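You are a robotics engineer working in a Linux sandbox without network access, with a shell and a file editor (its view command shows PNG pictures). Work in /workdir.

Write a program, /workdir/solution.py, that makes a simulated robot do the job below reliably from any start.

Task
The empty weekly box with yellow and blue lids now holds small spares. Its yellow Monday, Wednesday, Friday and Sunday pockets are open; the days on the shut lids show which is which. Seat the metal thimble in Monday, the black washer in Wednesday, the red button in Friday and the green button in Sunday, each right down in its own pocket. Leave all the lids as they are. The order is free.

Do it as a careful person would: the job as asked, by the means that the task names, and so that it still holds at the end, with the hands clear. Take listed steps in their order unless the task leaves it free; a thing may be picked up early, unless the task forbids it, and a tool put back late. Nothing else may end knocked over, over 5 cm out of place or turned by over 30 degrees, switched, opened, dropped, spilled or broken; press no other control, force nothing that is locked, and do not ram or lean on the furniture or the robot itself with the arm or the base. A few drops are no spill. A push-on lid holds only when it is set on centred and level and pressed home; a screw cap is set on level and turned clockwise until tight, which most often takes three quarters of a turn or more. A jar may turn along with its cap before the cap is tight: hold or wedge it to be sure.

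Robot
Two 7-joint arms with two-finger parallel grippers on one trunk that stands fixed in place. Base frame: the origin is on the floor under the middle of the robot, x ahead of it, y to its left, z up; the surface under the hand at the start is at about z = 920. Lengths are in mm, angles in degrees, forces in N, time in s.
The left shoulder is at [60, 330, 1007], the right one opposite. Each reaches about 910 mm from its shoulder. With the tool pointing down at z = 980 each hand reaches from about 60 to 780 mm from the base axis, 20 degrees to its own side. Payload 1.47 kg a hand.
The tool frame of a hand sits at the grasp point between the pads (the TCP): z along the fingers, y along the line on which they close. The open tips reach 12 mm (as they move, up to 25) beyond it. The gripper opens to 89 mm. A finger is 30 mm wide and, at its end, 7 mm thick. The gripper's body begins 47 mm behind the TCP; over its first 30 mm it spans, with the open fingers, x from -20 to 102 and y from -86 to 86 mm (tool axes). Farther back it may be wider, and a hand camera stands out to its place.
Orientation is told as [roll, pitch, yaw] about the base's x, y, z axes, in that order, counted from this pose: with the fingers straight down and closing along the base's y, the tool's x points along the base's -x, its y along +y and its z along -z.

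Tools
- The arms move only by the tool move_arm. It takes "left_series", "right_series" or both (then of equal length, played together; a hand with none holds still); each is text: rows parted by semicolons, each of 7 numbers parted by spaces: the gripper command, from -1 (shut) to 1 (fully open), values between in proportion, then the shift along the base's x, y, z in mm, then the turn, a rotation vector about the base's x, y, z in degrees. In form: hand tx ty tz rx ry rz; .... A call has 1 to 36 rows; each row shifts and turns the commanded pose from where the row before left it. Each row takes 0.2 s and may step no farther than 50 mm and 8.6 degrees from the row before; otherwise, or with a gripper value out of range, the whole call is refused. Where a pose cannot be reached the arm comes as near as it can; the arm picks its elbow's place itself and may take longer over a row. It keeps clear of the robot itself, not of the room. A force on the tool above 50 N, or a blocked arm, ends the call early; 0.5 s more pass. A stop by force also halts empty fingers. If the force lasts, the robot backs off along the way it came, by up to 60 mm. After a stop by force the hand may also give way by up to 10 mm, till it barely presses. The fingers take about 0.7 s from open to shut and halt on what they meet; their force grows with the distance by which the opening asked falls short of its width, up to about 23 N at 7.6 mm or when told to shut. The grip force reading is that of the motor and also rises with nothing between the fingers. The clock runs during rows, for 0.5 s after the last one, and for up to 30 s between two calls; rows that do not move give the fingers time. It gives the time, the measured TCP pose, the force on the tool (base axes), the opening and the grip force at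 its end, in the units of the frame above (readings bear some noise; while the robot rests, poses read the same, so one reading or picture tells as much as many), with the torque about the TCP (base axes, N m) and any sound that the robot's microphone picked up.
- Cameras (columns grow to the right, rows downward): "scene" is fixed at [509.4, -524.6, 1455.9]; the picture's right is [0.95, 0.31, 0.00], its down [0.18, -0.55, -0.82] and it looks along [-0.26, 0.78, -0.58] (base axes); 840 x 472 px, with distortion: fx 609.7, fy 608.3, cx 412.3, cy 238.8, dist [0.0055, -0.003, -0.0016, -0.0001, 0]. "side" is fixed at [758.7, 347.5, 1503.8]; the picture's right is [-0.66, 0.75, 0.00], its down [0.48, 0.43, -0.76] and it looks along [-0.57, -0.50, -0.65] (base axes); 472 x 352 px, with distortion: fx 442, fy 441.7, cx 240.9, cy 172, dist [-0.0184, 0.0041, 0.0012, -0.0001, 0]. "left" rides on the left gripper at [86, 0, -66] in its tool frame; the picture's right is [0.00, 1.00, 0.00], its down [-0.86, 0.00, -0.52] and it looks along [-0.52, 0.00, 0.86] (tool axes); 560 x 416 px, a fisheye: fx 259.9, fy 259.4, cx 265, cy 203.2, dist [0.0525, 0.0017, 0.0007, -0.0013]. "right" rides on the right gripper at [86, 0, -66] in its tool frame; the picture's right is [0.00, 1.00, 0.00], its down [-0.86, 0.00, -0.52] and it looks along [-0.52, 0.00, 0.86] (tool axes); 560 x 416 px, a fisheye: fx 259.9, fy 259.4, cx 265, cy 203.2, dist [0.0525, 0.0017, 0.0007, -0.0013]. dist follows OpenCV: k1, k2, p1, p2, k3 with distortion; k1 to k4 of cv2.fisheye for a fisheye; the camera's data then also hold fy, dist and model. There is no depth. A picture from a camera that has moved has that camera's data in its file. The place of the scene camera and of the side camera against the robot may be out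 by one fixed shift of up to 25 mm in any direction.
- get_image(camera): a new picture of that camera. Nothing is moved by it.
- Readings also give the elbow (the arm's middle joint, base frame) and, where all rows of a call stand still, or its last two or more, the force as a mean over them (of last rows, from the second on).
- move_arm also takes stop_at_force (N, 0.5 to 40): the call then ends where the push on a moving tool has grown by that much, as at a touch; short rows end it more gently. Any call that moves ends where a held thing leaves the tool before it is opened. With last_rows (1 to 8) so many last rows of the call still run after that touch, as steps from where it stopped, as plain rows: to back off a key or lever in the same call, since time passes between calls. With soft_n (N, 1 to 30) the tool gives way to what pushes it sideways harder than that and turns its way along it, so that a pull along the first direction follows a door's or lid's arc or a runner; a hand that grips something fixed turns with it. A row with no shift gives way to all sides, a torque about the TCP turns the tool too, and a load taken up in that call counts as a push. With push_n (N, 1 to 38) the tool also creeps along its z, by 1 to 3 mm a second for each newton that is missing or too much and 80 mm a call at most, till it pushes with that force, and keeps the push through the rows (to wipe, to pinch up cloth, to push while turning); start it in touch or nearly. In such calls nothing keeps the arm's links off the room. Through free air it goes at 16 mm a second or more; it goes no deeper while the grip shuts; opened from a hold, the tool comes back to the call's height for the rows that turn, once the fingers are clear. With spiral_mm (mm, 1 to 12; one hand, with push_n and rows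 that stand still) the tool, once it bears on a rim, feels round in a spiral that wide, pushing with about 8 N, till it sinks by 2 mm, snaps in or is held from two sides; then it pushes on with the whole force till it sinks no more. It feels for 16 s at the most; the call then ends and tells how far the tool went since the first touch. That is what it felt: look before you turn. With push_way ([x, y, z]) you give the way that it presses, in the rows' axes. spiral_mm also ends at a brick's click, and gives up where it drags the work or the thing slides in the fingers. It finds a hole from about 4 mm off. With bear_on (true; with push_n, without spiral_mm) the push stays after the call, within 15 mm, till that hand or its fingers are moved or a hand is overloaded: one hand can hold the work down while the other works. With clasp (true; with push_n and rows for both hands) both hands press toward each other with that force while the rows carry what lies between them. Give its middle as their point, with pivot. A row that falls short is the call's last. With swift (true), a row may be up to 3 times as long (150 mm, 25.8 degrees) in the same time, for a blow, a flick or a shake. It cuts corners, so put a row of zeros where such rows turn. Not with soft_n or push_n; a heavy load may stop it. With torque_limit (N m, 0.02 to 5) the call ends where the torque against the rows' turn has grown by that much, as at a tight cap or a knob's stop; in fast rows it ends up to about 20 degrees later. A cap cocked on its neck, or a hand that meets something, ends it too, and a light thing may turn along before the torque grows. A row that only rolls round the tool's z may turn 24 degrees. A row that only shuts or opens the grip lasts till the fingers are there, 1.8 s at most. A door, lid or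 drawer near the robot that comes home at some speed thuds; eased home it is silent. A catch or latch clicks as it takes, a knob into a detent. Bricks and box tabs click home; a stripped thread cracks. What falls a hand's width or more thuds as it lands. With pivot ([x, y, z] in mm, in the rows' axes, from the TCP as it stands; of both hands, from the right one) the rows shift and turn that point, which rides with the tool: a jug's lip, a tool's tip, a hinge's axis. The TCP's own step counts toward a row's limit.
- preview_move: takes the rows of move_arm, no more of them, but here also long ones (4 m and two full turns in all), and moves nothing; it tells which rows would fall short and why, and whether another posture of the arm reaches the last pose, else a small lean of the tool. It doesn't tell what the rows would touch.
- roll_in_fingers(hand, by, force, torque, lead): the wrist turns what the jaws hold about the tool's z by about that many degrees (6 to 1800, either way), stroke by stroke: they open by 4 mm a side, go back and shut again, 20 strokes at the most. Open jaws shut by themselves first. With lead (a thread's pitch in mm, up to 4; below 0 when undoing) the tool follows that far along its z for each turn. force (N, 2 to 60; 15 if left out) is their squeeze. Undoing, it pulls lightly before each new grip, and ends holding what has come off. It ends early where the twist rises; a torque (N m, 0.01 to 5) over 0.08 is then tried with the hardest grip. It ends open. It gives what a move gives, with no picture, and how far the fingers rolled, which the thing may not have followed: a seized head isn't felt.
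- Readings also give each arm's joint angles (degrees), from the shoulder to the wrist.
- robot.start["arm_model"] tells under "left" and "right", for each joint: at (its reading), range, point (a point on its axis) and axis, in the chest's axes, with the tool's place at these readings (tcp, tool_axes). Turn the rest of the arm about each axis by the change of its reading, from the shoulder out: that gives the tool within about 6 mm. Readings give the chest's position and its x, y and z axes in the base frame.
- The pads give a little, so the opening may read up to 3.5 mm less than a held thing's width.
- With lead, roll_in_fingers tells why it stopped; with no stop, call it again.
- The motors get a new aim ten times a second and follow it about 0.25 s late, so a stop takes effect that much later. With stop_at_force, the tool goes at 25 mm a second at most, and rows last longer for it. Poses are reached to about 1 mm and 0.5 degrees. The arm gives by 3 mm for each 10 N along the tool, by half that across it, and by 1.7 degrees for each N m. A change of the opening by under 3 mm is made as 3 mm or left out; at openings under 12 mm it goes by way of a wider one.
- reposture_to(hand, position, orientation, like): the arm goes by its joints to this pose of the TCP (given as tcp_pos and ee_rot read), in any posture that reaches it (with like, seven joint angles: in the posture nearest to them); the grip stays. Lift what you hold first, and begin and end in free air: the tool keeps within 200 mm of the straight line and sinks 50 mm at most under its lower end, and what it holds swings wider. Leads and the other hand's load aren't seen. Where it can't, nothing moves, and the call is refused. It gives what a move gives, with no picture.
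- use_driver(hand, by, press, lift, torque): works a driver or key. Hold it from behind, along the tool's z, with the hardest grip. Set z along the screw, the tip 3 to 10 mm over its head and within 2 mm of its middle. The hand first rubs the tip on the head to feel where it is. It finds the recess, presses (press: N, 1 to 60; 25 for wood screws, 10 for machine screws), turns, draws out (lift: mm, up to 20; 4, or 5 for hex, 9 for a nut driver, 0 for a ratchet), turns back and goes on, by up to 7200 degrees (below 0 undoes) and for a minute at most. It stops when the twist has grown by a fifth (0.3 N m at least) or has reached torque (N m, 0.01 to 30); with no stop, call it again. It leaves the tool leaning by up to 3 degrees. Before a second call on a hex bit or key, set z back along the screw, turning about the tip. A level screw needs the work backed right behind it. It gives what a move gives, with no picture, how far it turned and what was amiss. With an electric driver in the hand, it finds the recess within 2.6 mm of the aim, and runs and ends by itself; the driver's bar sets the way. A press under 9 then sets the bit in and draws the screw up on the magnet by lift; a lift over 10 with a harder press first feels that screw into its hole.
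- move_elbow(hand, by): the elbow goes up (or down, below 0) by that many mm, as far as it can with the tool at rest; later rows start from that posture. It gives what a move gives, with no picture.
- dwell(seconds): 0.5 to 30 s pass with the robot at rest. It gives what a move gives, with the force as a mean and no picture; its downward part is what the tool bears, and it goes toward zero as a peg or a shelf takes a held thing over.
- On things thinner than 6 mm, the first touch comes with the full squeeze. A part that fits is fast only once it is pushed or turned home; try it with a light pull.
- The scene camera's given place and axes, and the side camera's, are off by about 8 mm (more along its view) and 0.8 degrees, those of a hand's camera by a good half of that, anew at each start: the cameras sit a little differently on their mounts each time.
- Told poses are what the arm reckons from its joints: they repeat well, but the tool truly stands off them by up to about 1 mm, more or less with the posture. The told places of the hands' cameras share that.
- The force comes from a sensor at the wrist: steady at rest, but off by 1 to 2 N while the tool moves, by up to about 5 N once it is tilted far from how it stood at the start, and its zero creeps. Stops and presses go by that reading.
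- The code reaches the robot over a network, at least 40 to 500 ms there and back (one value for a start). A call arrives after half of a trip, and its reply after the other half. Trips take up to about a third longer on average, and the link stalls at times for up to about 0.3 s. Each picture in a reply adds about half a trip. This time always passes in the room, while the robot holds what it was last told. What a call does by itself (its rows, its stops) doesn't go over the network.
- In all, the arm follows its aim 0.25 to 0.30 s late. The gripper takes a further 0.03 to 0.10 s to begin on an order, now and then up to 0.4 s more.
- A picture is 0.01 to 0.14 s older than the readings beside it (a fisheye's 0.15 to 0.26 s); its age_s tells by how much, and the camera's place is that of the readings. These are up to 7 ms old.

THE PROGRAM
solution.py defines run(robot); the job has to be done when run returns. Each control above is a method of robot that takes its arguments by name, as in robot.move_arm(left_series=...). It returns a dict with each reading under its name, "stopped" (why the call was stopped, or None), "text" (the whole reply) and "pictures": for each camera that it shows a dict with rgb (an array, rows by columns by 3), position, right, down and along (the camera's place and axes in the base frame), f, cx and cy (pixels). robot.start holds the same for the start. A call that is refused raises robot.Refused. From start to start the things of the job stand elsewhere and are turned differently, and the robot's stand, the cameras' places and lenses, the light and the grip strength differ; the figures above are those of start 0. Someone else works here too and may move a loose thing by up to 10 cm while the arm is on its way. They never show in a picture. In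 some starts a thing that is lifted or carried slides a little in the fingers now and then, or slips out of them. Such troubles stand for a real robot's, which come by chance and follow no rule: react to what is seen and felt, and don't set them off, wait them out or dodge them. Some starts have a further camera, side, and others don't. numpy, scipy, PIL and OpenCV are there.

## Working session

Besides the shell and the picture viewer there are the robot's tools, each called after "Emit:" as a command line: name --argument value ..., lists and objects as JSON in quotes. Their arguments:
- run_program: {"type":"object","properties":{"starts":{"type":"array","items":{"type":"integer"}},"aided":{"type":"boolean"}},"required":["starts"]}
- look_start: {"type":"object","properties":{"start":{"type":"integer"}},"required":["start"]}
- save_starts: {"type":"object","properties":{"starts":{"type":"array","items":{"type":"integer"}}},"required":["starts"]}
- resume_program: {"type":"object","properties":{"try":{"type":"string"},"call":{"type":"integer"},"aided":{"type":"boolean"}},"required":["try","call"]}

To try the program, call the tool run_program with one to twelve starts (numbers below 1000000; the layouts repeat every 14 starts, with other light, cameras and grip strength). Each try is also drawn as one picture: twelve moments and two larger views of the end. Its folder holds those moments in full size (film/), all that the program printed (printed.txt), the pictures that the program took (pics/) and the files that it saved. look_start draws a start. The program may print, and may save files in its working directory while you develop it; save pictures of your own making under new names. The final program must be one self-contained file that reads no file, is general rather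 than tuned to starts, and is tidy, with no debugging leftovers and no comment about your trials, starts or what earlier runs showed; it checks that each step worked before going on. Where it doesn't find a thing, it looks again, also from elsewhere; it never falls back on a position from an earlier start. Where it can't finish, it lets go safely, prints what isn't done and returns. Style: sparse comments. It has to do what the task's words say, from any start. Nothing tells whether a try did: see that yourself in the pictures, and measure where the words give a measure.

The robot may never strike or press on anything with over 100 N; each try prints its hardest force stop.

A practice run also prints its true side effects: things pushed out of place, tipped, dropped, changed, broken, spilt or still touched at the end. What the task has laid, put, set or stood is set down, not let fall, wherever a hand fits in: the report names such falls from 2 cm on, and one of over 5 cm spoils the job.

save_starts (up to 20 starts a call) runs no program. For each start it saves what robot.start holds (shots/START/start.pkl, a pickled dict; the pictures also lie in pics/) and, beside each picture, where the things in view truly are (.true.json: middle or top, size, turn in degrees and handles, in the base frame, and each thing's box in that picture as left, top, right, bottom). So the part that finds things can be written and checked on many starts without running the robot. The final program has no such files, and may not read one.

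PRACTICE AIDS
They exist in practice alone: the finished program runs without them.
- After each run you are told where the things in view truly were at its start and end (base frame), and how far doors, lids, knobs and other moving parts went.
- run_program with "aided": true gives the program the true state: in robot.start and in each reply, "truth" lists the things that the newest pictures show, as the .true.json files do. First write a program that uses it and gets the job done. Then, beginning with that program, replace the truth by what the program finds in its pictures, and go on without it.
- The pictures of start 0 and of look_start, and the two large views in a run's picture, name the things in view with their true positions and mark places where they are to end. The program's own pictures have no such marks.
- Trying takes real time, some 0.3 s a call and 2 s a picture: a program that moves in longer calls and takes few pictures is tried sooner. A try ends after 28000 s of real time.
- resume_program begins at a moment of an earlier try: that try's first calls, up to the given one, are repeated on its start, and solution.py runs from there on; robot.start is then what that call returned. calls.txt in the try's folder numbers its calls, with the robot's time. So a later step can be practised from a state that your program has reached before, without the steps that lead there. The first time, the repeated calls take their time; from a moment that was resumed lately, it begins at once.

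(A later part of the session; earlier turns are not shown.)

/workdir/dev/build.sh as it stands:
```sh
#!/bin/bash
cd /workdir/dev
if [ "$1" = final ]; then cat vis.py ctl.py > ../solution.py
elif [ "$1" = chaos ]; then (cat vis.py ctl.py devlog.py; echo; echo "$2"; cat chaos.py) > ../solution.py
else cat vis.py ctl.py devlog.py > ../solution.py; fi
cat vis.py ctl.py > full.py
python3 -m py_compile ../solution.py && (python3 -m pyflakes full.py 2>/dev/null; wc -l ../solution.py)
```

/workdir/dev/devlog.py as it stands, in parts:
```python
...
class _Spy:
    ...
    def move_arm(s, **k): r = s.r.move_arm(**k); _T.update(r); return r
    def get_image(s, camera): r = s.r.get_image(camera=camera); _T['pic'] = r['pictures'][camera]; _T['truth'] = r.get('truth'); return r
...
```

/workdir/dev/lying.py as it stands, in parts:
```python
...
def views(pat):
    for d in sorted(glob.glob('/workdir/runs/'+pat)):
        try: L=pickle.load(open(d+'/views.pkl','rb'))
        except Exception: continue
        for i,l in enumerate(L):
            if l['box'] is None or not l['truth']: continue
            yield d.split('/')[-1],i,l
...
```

```bash
cd /workdir/runs && grep -n -B7 -A12 "did not sit" 017_start4807/out.txt | cut -c1-190; grep -n -B3 "w 22.0 gf 0.1" 0*/out.txt | cut -c1-200; ls 023_start4807 023_start4807/film; grep -n "25[0-9]\.[0-9]" 023_start4807/calls.txt | cut -c1-250
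```

```text
444-    find_thing ('green button', (array([ 536.4, -193.4,  920.4]), 1.0, None))
445-    way_is_clear True
446-move take r 255.5 [ 536.1 -186.8  950.8] err [-0.3  0.6  0.3] yaw -90.1 F [0.6 0.2 0. ] w 37.7 gf 0.1 
447-lower take r 257.9 [ 536.  -187.   944.4] err [-0.3  0.1  7.9] yaw None F [0.6 0.3 0.8] w 37.7 gf 0.8 STOP stopped in row 9 (right hand): the force on the tool changed by as muc
448-    calibrate (4, (array([ 4.3,  2.8, -3.6, -0. ,  0.4, -0.1]), array([541.4, -50.5, 920.3,  -0.1])))
449-move take r 259.2 [ 536.1 -187.   945.6] err [0.1 0.  0.2] yaw -90.1 F [0.6 0.6 0.3] w 37.7 gf 0.1 
450-grip take r 260.4 [ 537.8 -186.7  949.1] err [1.8 0.3 3.6] yaw None F [ 1.2 -0.2  3.6] w 22.0 gf 0.1 STOP stopped in row 2 (right hand): the force on the tool passed its limit 
451:SETBACK <run_path>.Setback: the grip did not sit right
452-grip back_off r 261.7 [ 537.  -187.1  948.1] err [-0.8 -0.4 -1. ] yaw None F [ 1.3 -0.1  2.7] w 38.0 gf 0.0 
453-rise back_off r 263.1 [ 536.7 -186.8 1018.7] err [-0.7  0.1 -1.3] yaw None F [0.2 0.6 0.1] w 38.0 gf 0.0 
454-is_seated _is r 266.4 [ 556.6 -146.2 1019.6] err [ 0.2  0.2 -0.7] yaw -0.1 F [0.6 0.6 0.4] w 88.7 gf 0.0 
455-  PIC 74 is_seated/look
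456-    fit_box [541.3 -49.8 920.3  -0.2]
457-    find_box [541.3 -49.8 920.3  -0.2]
458-    in_pocket ('green button', np.False_)
459-is_seated _is r 267.6 [ 534.9 -145.2 1020. ] err [-1.   0.5 -0.3] yaw -0.2 F [0.4 0.4 0. ] w 88.7 gf 0.0 
460-  PIC 75 is_seated/look
461-    fit_box [541.3 -49.7 920.3   0. ]
462-    find_box [541.3 -49.7 920.3   0. ]
463-    in_pocket ('green button', np.False_)
014_start2406/out.txt-57-    fit_box [539.9   0.1 920.3  -0.2]
014_start2406/out.txt-58-move settle l 42.7 [512.2  96.  971.9] err [-0.  -0.2  0.1] yaw -0.2 F [0.1 0.1 0.3] w 16.4 gf 17.7 
014_start2406/out.txt-59-lower put_in l 44.9 [512.5  96.  966.6] err [ 0.3 -0.1 -0.2] yaw None F [0.1 0.  0.5] w 16.4 gf 17.8 
014_start2406/out.txt:60:grip put_in l 46.3 [512.5  96.  966.7] err [ 0.1 -0.  -0. ] yaw None F [0.  0.2 0.5] w 22.0 gf 0.1 
014_start2406/out.txt:61:move put_in l 47.9 [ 507.4   96.3 1022.1] err [-0.   0.3  0.4] yaw None F [-0.1 -0.1 -0.1] w 22.0 gf 0.1 
--
017_start4807/out.txt-447-lower take r 257.9 [ 536.  -187.   944.4] err [-0.3  0.1  7.9] yaw None F [0.6 0.3 0.8] w 37.7 gf 0.8 STOP stopped in row 9 (right hand): the force on the tool changed by as 
017_start4807/out.txt-448-    calibrate (4, (array([ 4.3,  2.8, -3.6, -0. ,  0.4, -0.1]), array([541.4, -50.5, 920.3,  -0.1])))
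017_start4807/out.txt-449-move take r 259.2 [ 536.1 -187.   945.6] err [0.1 0.  0.2] yaw -90.1 F [0.6 0.6 0.3] w 37.7 gf 0.1 
017_start4807/out.txt:450:grip take r 260.4 [ 537.8 -186.7  949.1] err [1.8 0.3 3.6] yaw None F [ 1.2 -0.2  3.6] w 22.0 gf 0.1 STOP stopped in row 2 (right hand): the force on the tool passed its limi
--
017_start4908/out.txt-518-    held_offset [5.5 0.7]
017_start4908/out.txt-519-carry _c l 372.4 [406.  -96.2 969.3] err [ 0.1 -0.2  0. ] yaw -0.8 F [ 0.7 -0.3  0.5] w 23.9 gf 17.7 
017_start4908/out.txt-520-DROP green button cross at [-43.8 -96.8]
017_start4908/out.txt:521:grip _c l 375.9 [463.8 -96.6 969.4] err [0.4 0.2 0.1] yaw None F [ 0.8 -0.2  0.5] w 22.0 gf 0.1 
--
023_start4908/out.txt-58-    fit_box [489.2  -0.3 920.9  -0.8]
023_start4908/out.txt-59-move settle l 49.7 [462.7  95.6 973.4] err [ 0.1 -0.5  0.9] yaw -0.8 F [0.  0.1 0.2] w 16.3 gf 20.2 
023_start4908/out.txt-60-lower put_in l 52.0 [462.8  95.6 967. ] err [ 0.2 -0.2 -0.5] yaw None F [ 0.3 -0.1  0.2] w 16.3 gf 19.8 
023_start4908/out.txt:61:grip put_in l 53.6 [462.7  95.6 967.1] err [-0.  -0.1 -0.2] yaw None F [0.4 0.  0.2] w 22.0 gf 0.1 
023_start4807:
calls.txt
film
film.png
out.txt
pics
printed.txt
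solution.py
views.pkl

023_start4807/film:
00_0s.png
01_17s.png
02_40s.png
03_57s.png
04_82s.png
05_101s.png
06_131s.png
07_160s.png
08_202s.png
09_238s.png
10_297s.png
11_344s.png
205:205 251.4 s move_arm
206:206 252.5 s move_arm
207:207 253.7 s move_arm
208:208 254.9 s move_arm
209:209 256.6 s move_arm
210:210 256.8 s preview_move
```

```bash
cd /workdir/dev && cat > t_tilt.py <<'EOF'
import pickle,glob,numpy as np
np.set_printoptions(precision=2,suppress=True,linewidth=200)
rows=[]
for d in sorted(glob.glob('/workdir/runs/01[457]*')+glob.glob('/workdir/runs/023*')):
    try: L=pickle.load(open(d+'/views.pkl','rb'))
    except Exception: continue
    for i,l in enumerate(L):
        if 'approach' in l['tag']:
            A=l['axes']; rows.append((d[-13:],i,l['hand'][0],np.round(l['tcp']),round(np.degrees(np.arctan2(-A[1,0],-A[0,0]))),np.degrees(A[2,0]),np.degrees(A[2,1])))
a=np.array([r[-2:] for r in rows]); print(len(a),a.mean(0),a.std(0),np.abs(a).max(0))
for r in rows:
    if abs(r[4])>20: print(*r[:5],np.array(r[5:]))
EOF
python3 t_tilt.py; cd ../runs; grep -h -B1 "^grip take" 01[457]*/out.txt 023*/out.txt | grep -v "^--" | paste - - | grep -v "yaw -\?[01]\.[0-9] " | sed 's/move take//; s/grip take//' | cut -c1-230
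```

```text
197 [ 0.03 -0.01] [0.18 0.18] [0.5 0.5]
014_start2608 29 r [ 568. -188.  975.] -90 [-0.1  0.3]
014_start2709 14 l [382.  31. 975.] -31 [ 0.1 -0. ]
014_start2911 29 r [ 572. -205.  975.] 31 [0.2 0.1]
014_start3113 32 r [ 534. -187.  975.] -89 [ 0.2 -0.2]
015_start4302 32 r [ 566. -190.  976.] -89 [0. 0.]
015_start4403 13 l [385.  31. 975.] -30 [0.1 0. ]
015_start4605 29 r [ 572. -206.  975.] 30 [-0.3  0. ]
015_start4807 46 r [ 536. -189.  976.] -90 [ 0.2 -0.1]
015_start4807 51 r [ 537. -188.  975.] -90 [ 0.1 -0. ]
015_start5211 32 r [ 428. -227.  974.] -45 [0.  0.2]
017_start4201 13 l [412. 165. 976.] 75 [-0.3  0.2]
017_start4605 57 r [ 573. -204.  975.] 29 [-0.2  0.1]
017_start4807 73 r [ 536. -187.  976.] -90 [-0.1 -0.2]
017_start4807 78 r [ 527. -187.  975.] -90 [ 0.  -0.1]
017_start5312 47 l [461.  85. 975.] -30 [ 0.  -0.5]
023_start4605 34 r [ 573. -205.  976.] 30 [-0.1  0.1]
023_start4807 62 r [ 537. -186.  976.] -90 [ 0.2 -0.2]
 r 127.5 [ 568.3 -187.6  945.5] err [-0.4  0.  -0. ] yaw -90.2 F [-0.2 -0.3  0.2] w 38.4 gf 0.1 	 r 129.2 [ 568.2 -187.2  945.6] err [-0.3  0.4  0.1] yaw None F [ 0.1 -0.1  0. ] w 24.4 gf 18.3 
 l 59.1 [383.6  30.8 945.7] err [ 0.   0.1 -0.1] yaw -30.6 F [0.2 0.1 0.2] w 38.4 gf 0.1 	 l 60.4 [383.3  31.1 945.6] err [-0.3  0.4 -0.1] yaw None F [0.3 0.  0.1] w 21.9 gf 8.3 
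 r 136.7 [ 570.9 -204.8  945.6] err [-0.8  0.  -0. ] yaw 30.7 F [ 0.3 -0.4  0.2] w 38.1 gf 0.0 	 r 138.2 [ 571.2 -204.7  945.6] err [-0.1  0.1 -0. ] yaw None F [ 0.  -0.4  0.3] w 24.3 gf 17.8 
 r 168.7 [ 534.4 -186.9  945.3] err [ 0.3 -0.4  0.1] yaw -89.4 F [ 0.   0.2 -0.1] w 38.3 gf 0.0 	 r 170.3 [ 534.4 -187.   945.4] err [ 0.1 -0.3  0.1] yaw None F [0.2 0.5 0.1] w 24.5 gf 17.8 
 r 142.6 [ 567.5 -190.4  946.1] err [ 0.2 -0.2 -0. ] yaw -88.8 F [-0.1 -0.2  0.4] w 38.5 gf 0.1 	 r 143.8 [ 567.5 -190.4  946.1] err [ 0.1 -0.1 -0. ] yaw None F [-0.2 -0.1  0.6] w 24.5 gf 18.1 
 l 58.0 [385.2  31.4 945.5] err [ 0.1 -0.1 -0.1] yaw -29.9 F [-0.2  0.  -0.2] w 38.4 gf 0.1 	 l 59.8 [385.2  31.4 945.5] err [ 0.1 -0.1 -0. ] yaw None F [ 0.1 -0.4  0. ] w 22.1 gf 8.0 
 r 131.1 [ 572.2 -205.6  945.8] err [-0.2  0.2 -0.1] yaw 30.1 F [-0.5  0.2  0.5] w 38.1 gf 0.1 	 r 132.6 [ 572.2 -205.6  945.9] err [-0.1  0.1  0. ] yaw None F [-0.4  0.1  0.1] w 24.3 gf 17.7 
 r 171.6 [ 535.8 -188.9  945.6] err [-0.2  0.   0.3] yaw -89.8 F [0.3 0.5 0.4] w 37.7 gf 0.2 	 r 172.8 [ 536.6 -188.3  947.8] err [0.7 0.6 2.3] yaw None F [1.2 0.  4.7] w 23.2 gf 26.1 
 r 196.1 [ 536.7 -188.9  945.8] err [ 0.  -0.3  0.4] yaw -89.9 F [0.4 0.8 0.4] w 38.0 gf 0.1 	 r 197.5 [ 536.6 -188.8  945.8] err [-0.1 -0.1  0.2] yaw None F [0.3 0.8 0.3] w 24.4 gf 17.5 
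 l 31.6 [505.3 166.9 953.3] err [-0.2  0.2  0.3] yaw 15.2 F [ 0.2 -0.1  0. ] w 38.0 gf 0.0 	 l 32.9 [505.3 167.  953.2] err [-0.1  0.2  0. ] yaw None F [ 0.1 -0.1 -0.1] w 16.4 gf 19.2 
 r 152.5 [ 429.2 -227.3  945.5] err [-0.2 -0.3  0.1] yaw -45.4 F [0.  0.  0.1] w 37.6 gf 0.1 	 r 154.0 [ 429.2 -227.3  945.6] err [-0.1 -0.2  0.1] yaw None F [-0.1 -0.3  0. ] w 24.4 gf 17.3 
 l 69.2 [411.  160.6 953.3] err [-0.5  0.3 -0.1] yaw 75.3 F [-0.3  0.2 -0.4] w 37.4 gf 0.0 	 l 71.4 [410.9 160.7 953.1] err [-0.4  0.2 -0.3] yaw None F [-0.3  0.3 -0.3] w 18.9 gf 17.7 
 r 234.0 [ 572.4 -204.8  945.6] err [-0.4  0.  -0. ] yaw 29.0 F [-0.4  0.   0.3] w 38.1 gf 0.1 	 r 235.4 [ 572.4 -204.9  945.7] err [-0.2 -0.1  0.1] yaw None F [-0.4  0.2  0.3] w 24.3 gf 17.4 
 r 259.2 [ 536.1 -187.   945.6] err [0.1 0.  0.2] yaw -90.1 F [0.6 0.6 0.3] w 37.7 gf 0.1 	 r 260.4 [ 537.8 -186.7  949.1] err [1.8 0.3 3.6] yaw None F [ 1.2 -0.2  3.6] w 22.0 gf 0.1 STOP stopped in row 2 (right hand): the force o
 r 282.9 [ 527.6 -187.5  945.3] err [ 0.1  0.3 -0.2] yaw -90.1 F [0.4 0.3 0.6] w 38.3 gf 0.0 	 r 284.3 [ 527.7 -187.4  945.3] err [ 0.2  0.2 -0.1] yaw None F [0.3 0.5 0.4] w 24.4 gf 18.1 
 l 27.5 [373.1 187.1 952.7] err [-0.2 -0.   0.1] yaw None F [ 0.2 -0.1  0. ] w 16.6 gf 6.3 	grip take l 28.7 [373.1 187.  952.7] err [-0.1 -0.1  0.1] yaw None F [0.1 0.1 0. ] w 16.6 gf 20.6 
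 l 59.9 [477.2 110.  952.8] err [-0.3  0.4  0.1] yaw -15.3 F [ 0.1  0.2 -0.2] w 38.2 gf 0.0 	 l 61.1 [477.1 110.  952.8] err [-0.2  0.2  0. ] yaw None F [ 0.2  0.2 -0.1] w 16.6 gf 6.7 
 l 287.9 [459.6  21.2 945.3] err [-0.  -0.1 -0. ] yaw None F [ 0.1 -0.2  0.1] w 22.0 gf 6.8 	grip take l 289.2 [459.6  21.2 945.3] err [-0. -0. -0.] yaw None F [0.1 0.  0.1] w 22.0 gf 12.8 
 r 380.6 [ 402.8 -146.8  945.1] err [-0.3 -0.2 -0.1] yaw None F [-0.1  0.   0. ] w 24.5 gf 3.6 	grip take r 381.9 [ 402.8 -146.7  945.2] err [-0.2  0.   0.1] yaw None F [-0.1 -0.1  0. ] w 24.5 gf 20.3 
 r 134.2 [451.6 -34.6 945.3] err [-0.1  0.2  0.5] yaw None F [-0.4  0.   2.7] w 24.3 gf 17.1 	 r 161.9 [ 572.6 -204.4  944.7] err [ 0.2  0.1 -0.1] yaw 29.6 F [-0.1  0.2  0.5] w 38.1 gf 0.0 
 r 224.5 [473.3 -87.7 945.5] err [ 0.3 -0.2  1. ] yaw None F [ 0.  -0.6  2.6] w 24.1 gf 17.5 	 r 252.5 [ 535.8 -186.4  944.7] err [ 0.  -0.1 -0.1] yaw -89.8 F [0.6 0.5 0.6] w 38.0 gf 0.1 
 l 28.3 [373.3 187.6 952.7] err [0.1 0.2 0.1] yaw None F [ 0.1 -0.1 -0.1] w 16.6 gf 5.9 	grip take l 29.6 [373.4 187.6 952.7] err [0.1 0.1 0.1] yaw None F [ 0.2 -0.1  0. ] w 16.6 gf 21.1 
 r 166.7 [473.8  34.2 945. ] err [ 0.1 -0.3  0.6] yaw None F [ 0.3 -0.7  2.1] w 21.6 gf 7.7 	grip take r 167.9 [473.8  34.3 945. ] err [ 0.  -0.1  0.3] yaw None F [ 0.1 -0.5  2.5] w 21.6 gf 12.9 
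 l 279.8 [474.2 -27.5 945. ] err [ 0.2 -0.1  0.7] yaw None F [ 0.3 -0.9  2.5] w 24.5 gf 3.0 	grip take l 281.0 [474.2 -27.4 945. ] err [0.1 0.1 0.4] yaw None F [ 0.  -0.3  3. ] w 24.5 gf 20.0 
 r 330.1 [ 465.3 -192.8  943.9] err [ 0.1  0.  -0.1] yaw 15.1 F [-0.2 -0.1  0.3] w 38.2 gf 0.1 	 r 331.4 [ 465.2 -192.8  944.8] err [-0.1  0.   0.8] yaw None F [0.1 0.7 2. ] w 24.5 gf 4.9 
 r 365.4 [447.7 -98.9 944.9] err [0.1 0.5 0.6] yaw None F [0.3 0.7 2.3] w 24.1 gf 2.6 	grip take r 366.6 [447.7 -98.9 944.9] err [0.1 0.2 0.3] yaw None F [-0.3  0.3  2.8] w 24.1 gf 19.3 
 r 391.0 [454.  -97.8 944.7] err [-0.7 -0.1  0.2] yaw None F [-0.1 -0.4  2.8] w 24.1 gf 20.0 	
```

```bash
cd /workdir && cat > solution.py <<'EOF'
import numpy as np
def show(t, r):
    print(t, r.get('time_s'), r['right_tcp_pos'], 'F', r['right_force'], 'w', r['right_width'], 'gf', r['right_finger_force'], r.get('stopped'))
def g(w): return 2 * w / 88.8 - 1
def run(robot):
    show('start', robot.start)
    r = robot.move_arm(right_series=f"{g(22.5):.4f} 0 0 0 0 0 0;{g(22.5):.4f} 0 0 0 0 0 0"); show('shut', r)
    r = robot.get_image(camera='right')
    print([(t['name'], t['centre']) for t in r.get('truth', []) if 'green' in t['name']])
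EOF
```

```text
(no output)
```

Emit:
resume_program --try "023_start4807" --call 206 --aided true

```text
start 4807: the program ran to its end; ended at 254 s after 2 calls; force stops 0; side effects: none; picture: runs/024_start4807/film.png
truly, at the start (base frame, mm): thimble middle [571.0, 131.0, 930.0], turned 142.0 degrees; monday morning cell top [519.0, 46.0, 922.0], turned -90.0 degrees; tap washer middle [470.0, -78.0, 922.0], turned -113.0 degrees; wednesday morning cell top [519.0, -18.0, 922.0], turned -90.0 degrees; red coat button middle [408.0, 32.0, 922.0], turned -80.0 degrees; friday morning cell top [519.0, -82.0, 922.0], turned -90.0 degrees; green coat button middle [535.0, -193.0, 922.0], turned -85.0 degrees; sunday morning cell top [519.0, -146.0, 922.0], turned -90.0 degrees; bottle cork middle [430.0, -270.0, 937.0], turned -90.0 degrees; monday morning lid middle [535.0, 46.0, 960.0], turned to 85.0 degrees (shut 0.0, open 85.0); sunday morning lid middle [535.0, -146.0, 960.0], turned to 85.0 degrees (shut 0.0, open 85.0); saturday morning lid middle [516.0, -114.0, 939.0], turned to -0.0 degrees (shut 0.0, open 85.0); friday morning lid middle [535.0, -82.0, 960.0], turned to 85.0 degrees (shut 0.0, open 85.0); tuesday morning lid middle [517.0, 14.0, 939.0], turned to -0.0 degrees (shut 0.0, open 85.0); wednesday morning lid middle [535.0, -18.0, 960.0], turned to 85.0 degrees (shut 0.0, open 85.0); monday evening lid middle [564.0, 46.0, 939.0], turned to -0.0 degrees (shut 0.0, open 85.0)
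truly, at the end (base frame, mm): thimble middle [515.0, 49.0, 932.0], turned 132.0 degrees; monday morning cell top [519.0, 46.0, 922.0], turned -90.0 degrees; tap washer middle [520.0, -18.0, 924.0], turned -62.0 degrees; wednesday morning cell top [519.0, -18.0, 922.0], turned -90.0 degrees; red coat button middle [519.0, -82.0, 924.0], turned -99.0 degrees; friday morning cell top [519.0, -82.0, 922.0], turned -90.0 degrees; green coat button middle [469.0, -184.0, 922.0], turned -84.0 degrees; sunday morning cell top [519.0, -146.0, 922.0], turned -90.0 degrees; sunday morning lid middle [535.0, -146.0, 960.0], turned to 85.0 degrees (shut 0.0, open 85.0); sunday evening lid middle [563.0, -146.0, 939.0], turned to -0.0 degrees (shut 0.0, open 85.0); saturday morning lid middle [516.0, -114.0, 939.0], turned to -0.0 degrees (shut 0.0, open 85.0); saturday evening lid middle [563.0, -114.0, 939.0], turned to -0.0 degrees (shut 0.0, open 85.0); friday morning lid middle [535.0, -82.0, 960.0], turned to 85.0 degrees (shut 0.0, open 85.0); friday evening lid middle [563.0, -82.0, 939.0], turned to -0.0 degrees (shut 0.0, open 85.0); brass pestle middle [622.0, -288.0, 936.0], turned 179.0 degrees; bottle cork middle [430.0, -270.0, 937.0], turned -90.0 degrees
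truly, parts that move: monday morning lid turns from 0 (shut) to 85 (open) degrees: 85 at the start, 85 to 85 on the way, 85 at the end; sunday morning lid turns from 0 (shut) to 85 (open) degrees: 85 at the start, 85 to 85 on the way, 85 at the end; saturday morning lid turns from 0 (shut) to 85 (open) degrees: -0 at the start, -0 to -0 on the way, -0 at the end; friday morning lid turns from 0 (shut) to 85 (open) degrees: 85 at the start, 85 to 85 on the way, 85 at the end; tuesday morning lid turns from 0 (shut) to 85 (open) degrees: -0 at the start, -0 to -0 on the way, -0 at the end; wednesday morning lid turns from 0 (shut) to 85 (open) degrees: 85 at the start, 85 to 85 on the way, 85 at the end; monday evening lid turns from 0 (shut) to 85 (open) degrees: -0 at the start, -0 to -0 on the way, -0 at the end; tuesday evening lid turns from 0 (shut) to 85 (open) degrees: -0 at the start, -0 to -0 on the way, -0 at the end
start 252.5 [535.9, -186.5, 944.3] F [0.6, 0.5, 0.6] w 38.0 gf 0.0 None
shut 253.7 [536.0, -186.2, 945.3] F [1.2, 0.4, 2.3] w 23.2 gf 0.2 None
[('green coat button', [469.0, -184.0, 922.0])]
```

```bash
cd /workdir && cat > solution.py <<'EOF'
import numpy as np
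def show(t, r):
    print(t, r.get('time_s'), r['right_tcp_pos'], r['right_ee_rot'], 'F', r['right_force'], 'w', r['right_width'], 'gf', r['right_finger_force'], r.get('stopped'))
def g(w): return 2 * w / 88.8 - 1
def where(robot):
    r = robot.get_image(camera='right')
    print([(t['name'], t['centre']) for t in r.get('truth', []) if 'green' in t['name']])
def run(robot):
    show('start', robot.start); where(robot)
    for w in (28, 22.5):
        r = robot.move_arm(right_series=f"{g(w):.4f} 0 0 0 0 0 0;{g(w):.4f} 0 0 0 0 0 0"); show('shut', r); where(robot)
EOF
```

```text
(no output)
```

Emit:
resume_program --try "023_start4807" --call 206 --aided true

```text
start 4807: the program ran to its end; ended at 256 s after 5 calls; force stops 0; side effects: none; picture: runs/025_start4807/film.png
truly, at the start (base frame, mm): thimble middle [571.0, 131.0, 930.0], turned 142.0 degrees; monday morning cell top [519.0, 46.0, 922.0], turned -90.0 degrees; tap washer middle [470.0, -78.0, 922.0], turned -113.0 degrees; wednesday morning cell top [519.0, -18.0, 922.0], turned -90.0 degrees; red coat button middle [408.0, 32.0, 922.0], turned -80.0 degrees; friday morning cell top [519.0, -82.0, 922.0], turned -90.0 degrees; green coat button middle [535.0, -193.0, 922.0], turned -85.0 degrees; sunday morning cell top [519.0, -146.0, 922.0], turned -90.0 degrees; bottle cork middle [430.0, -270.0, 937.0], turned -90.0 degrees; monday morning lid middle [535.0, 46.0, 960.0], turned to 85.0 degrees (shut 0.0, open 85.0); sunday morning lid middle [535.0, -146.0, 960.0], turned to 85.0 degrees (shut 0.0, open 85.0); saturday morning lid middle [516.0, -114.0, 939.0], turned to -0.0 degrees (shut 0.0, open 85.0); friday morning lid middle [535.0, -82.0, 960.0],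 turned to 85.0 degrees (shut 0.0, open 85.0); tuesday morning lid middle [517.0, 14.0, 939.0], turned to -0.0 degrees (shut 0.0, open 85.0); wednesday morning lid middle [535.0, -18.0, 960.0], turned to 85.0 degrees (shut 0.0, open 85.0); monday evening lid middle [564.0, 46.0, 939.0], turned to -0.0 degrees (shut 0.0, open 85.0)
truly, at the end (base frame, mm): thimble middle [515.0, 49.0, 932.0], turned 132.0 degrees; monday morning cell top [519.0, 46.0, 922.0], turned -90.0 degrees; tap washer middle [520.0, -18.0, 924.0], turned -62.0 degrees; wednesday morning cell top [519.0, -18.0, 922.0], turned -90.0 degrees; red coat button middle [519.0, -82.0, 924.0], turned -99.0 degrees; friday morning cell top [519.0, -82.0, 922.0], turned -90.0 degrees; green coat button middle [469.0, -184.0, 922.0], turned -84.0 degrees; sunday morning cell top [519.0, -146.0, 922.0], turned -90.0 degrees; sunday morning lid middle [535.0, -146.0, 960.0], turned to 85.0 degrees (shut 0.0, open 85.0); sunday evening lid middle [563.0, -146.0, 939.0], turned to -0.0 degrees (shut 0.0, open 85.0); saturday morning lid middle [516.0, -114.0, 939.0], turned to -0.0 degrees (shut 0.0, open 85.0); saturday evening lid middle [563.0, -114.0, 939.0], turned to -0.0 degrees (shut 0.0, open 85.0); friday morning lid middle [535.0, -82.0, 960.0], turned to 85.0 degrees (shut 0.0, open 85.0); friday evening lid middle [563.0, -82.0, 939.0], turned to -0.0 degrees (shut 0.0, open 85.0); brass pestle middle [622.0, -288.0, 936.0], turned 179.0 degrees; bottle cork middle [430.0, -270.0, 937.0], turned -90.0 degrees
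truly, parts that move: monday morning lid turns from 0 (shut) to 85 (open) degrees: 85 at the start, 85 to 85 on the way, 85 at the end; sunday morning lid turns from 0 (shut) to 85 (open) degrees: 85 at the start, 85 to 85 on the way, 85 at the end; saturday morning lid turns from 0 (shut) to 85 (open) degrees: -0 at the start, -0 to -0 on the way, -0 at the end; friday morning lid turns from 0 (shut) to 85 (open) degrees: 85 at the start, 85 to 85 on the way, 85 at the end; tuesday morning lid turns from 0 (shut) to 85 (open) degrees: -0 at the start, -0 to -0 on the way, -0 at the end; wednesday morning lid turns from 0 (shut) to 85 (open) degrees: 85 at the start, 85 to 85 on the way, 85 at the end; monday evening lid turns from 0 (shut) to 85 (open) degrees: -0 at the start, -0 to -0 on the way, -0 at the end; sunday evening lid turns from 0 (shut) to 85 (open) degrees: -0 at the start, -0 to -0 on the way, -0 at the end
start 252.5 [535.9, -186.5, 944.3] [-0.1, 0.2, -89.9] F [0.6, 0.5, 0.6] w 38.0 gf 0.0 None
[('green coat button', [469.0, -184.0, 922.0])]
shut 253.9 [535.9, -186.3, 945.2] [0.0, 0.1, -89.9] F [1.5, 0.5, 1.8] w 28.1 gf 0.4 None
[('green coat button', [469.0, -184.0, 922.0])]
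shut 255.9 [535.5, -186.1, 945.4] [0.0, 0.0, -89.9] F [0.2, 0.2, 3.1] w 23.2 gf 0.2 None
[('green coat button', [469.0, -184.0, 922.0])]
```

```bash
cd /workdir/dev && ./build.sh chaos "CHAOS_WHERE=(['none'],['cross','cross','rise']); CHAOS_N=2; CHAOS_SEED=1; CHAOS_SPAN=(0.3,0.75); THINGS=(THIMBLE,)"
```

```text
1007 ../solution.py
```

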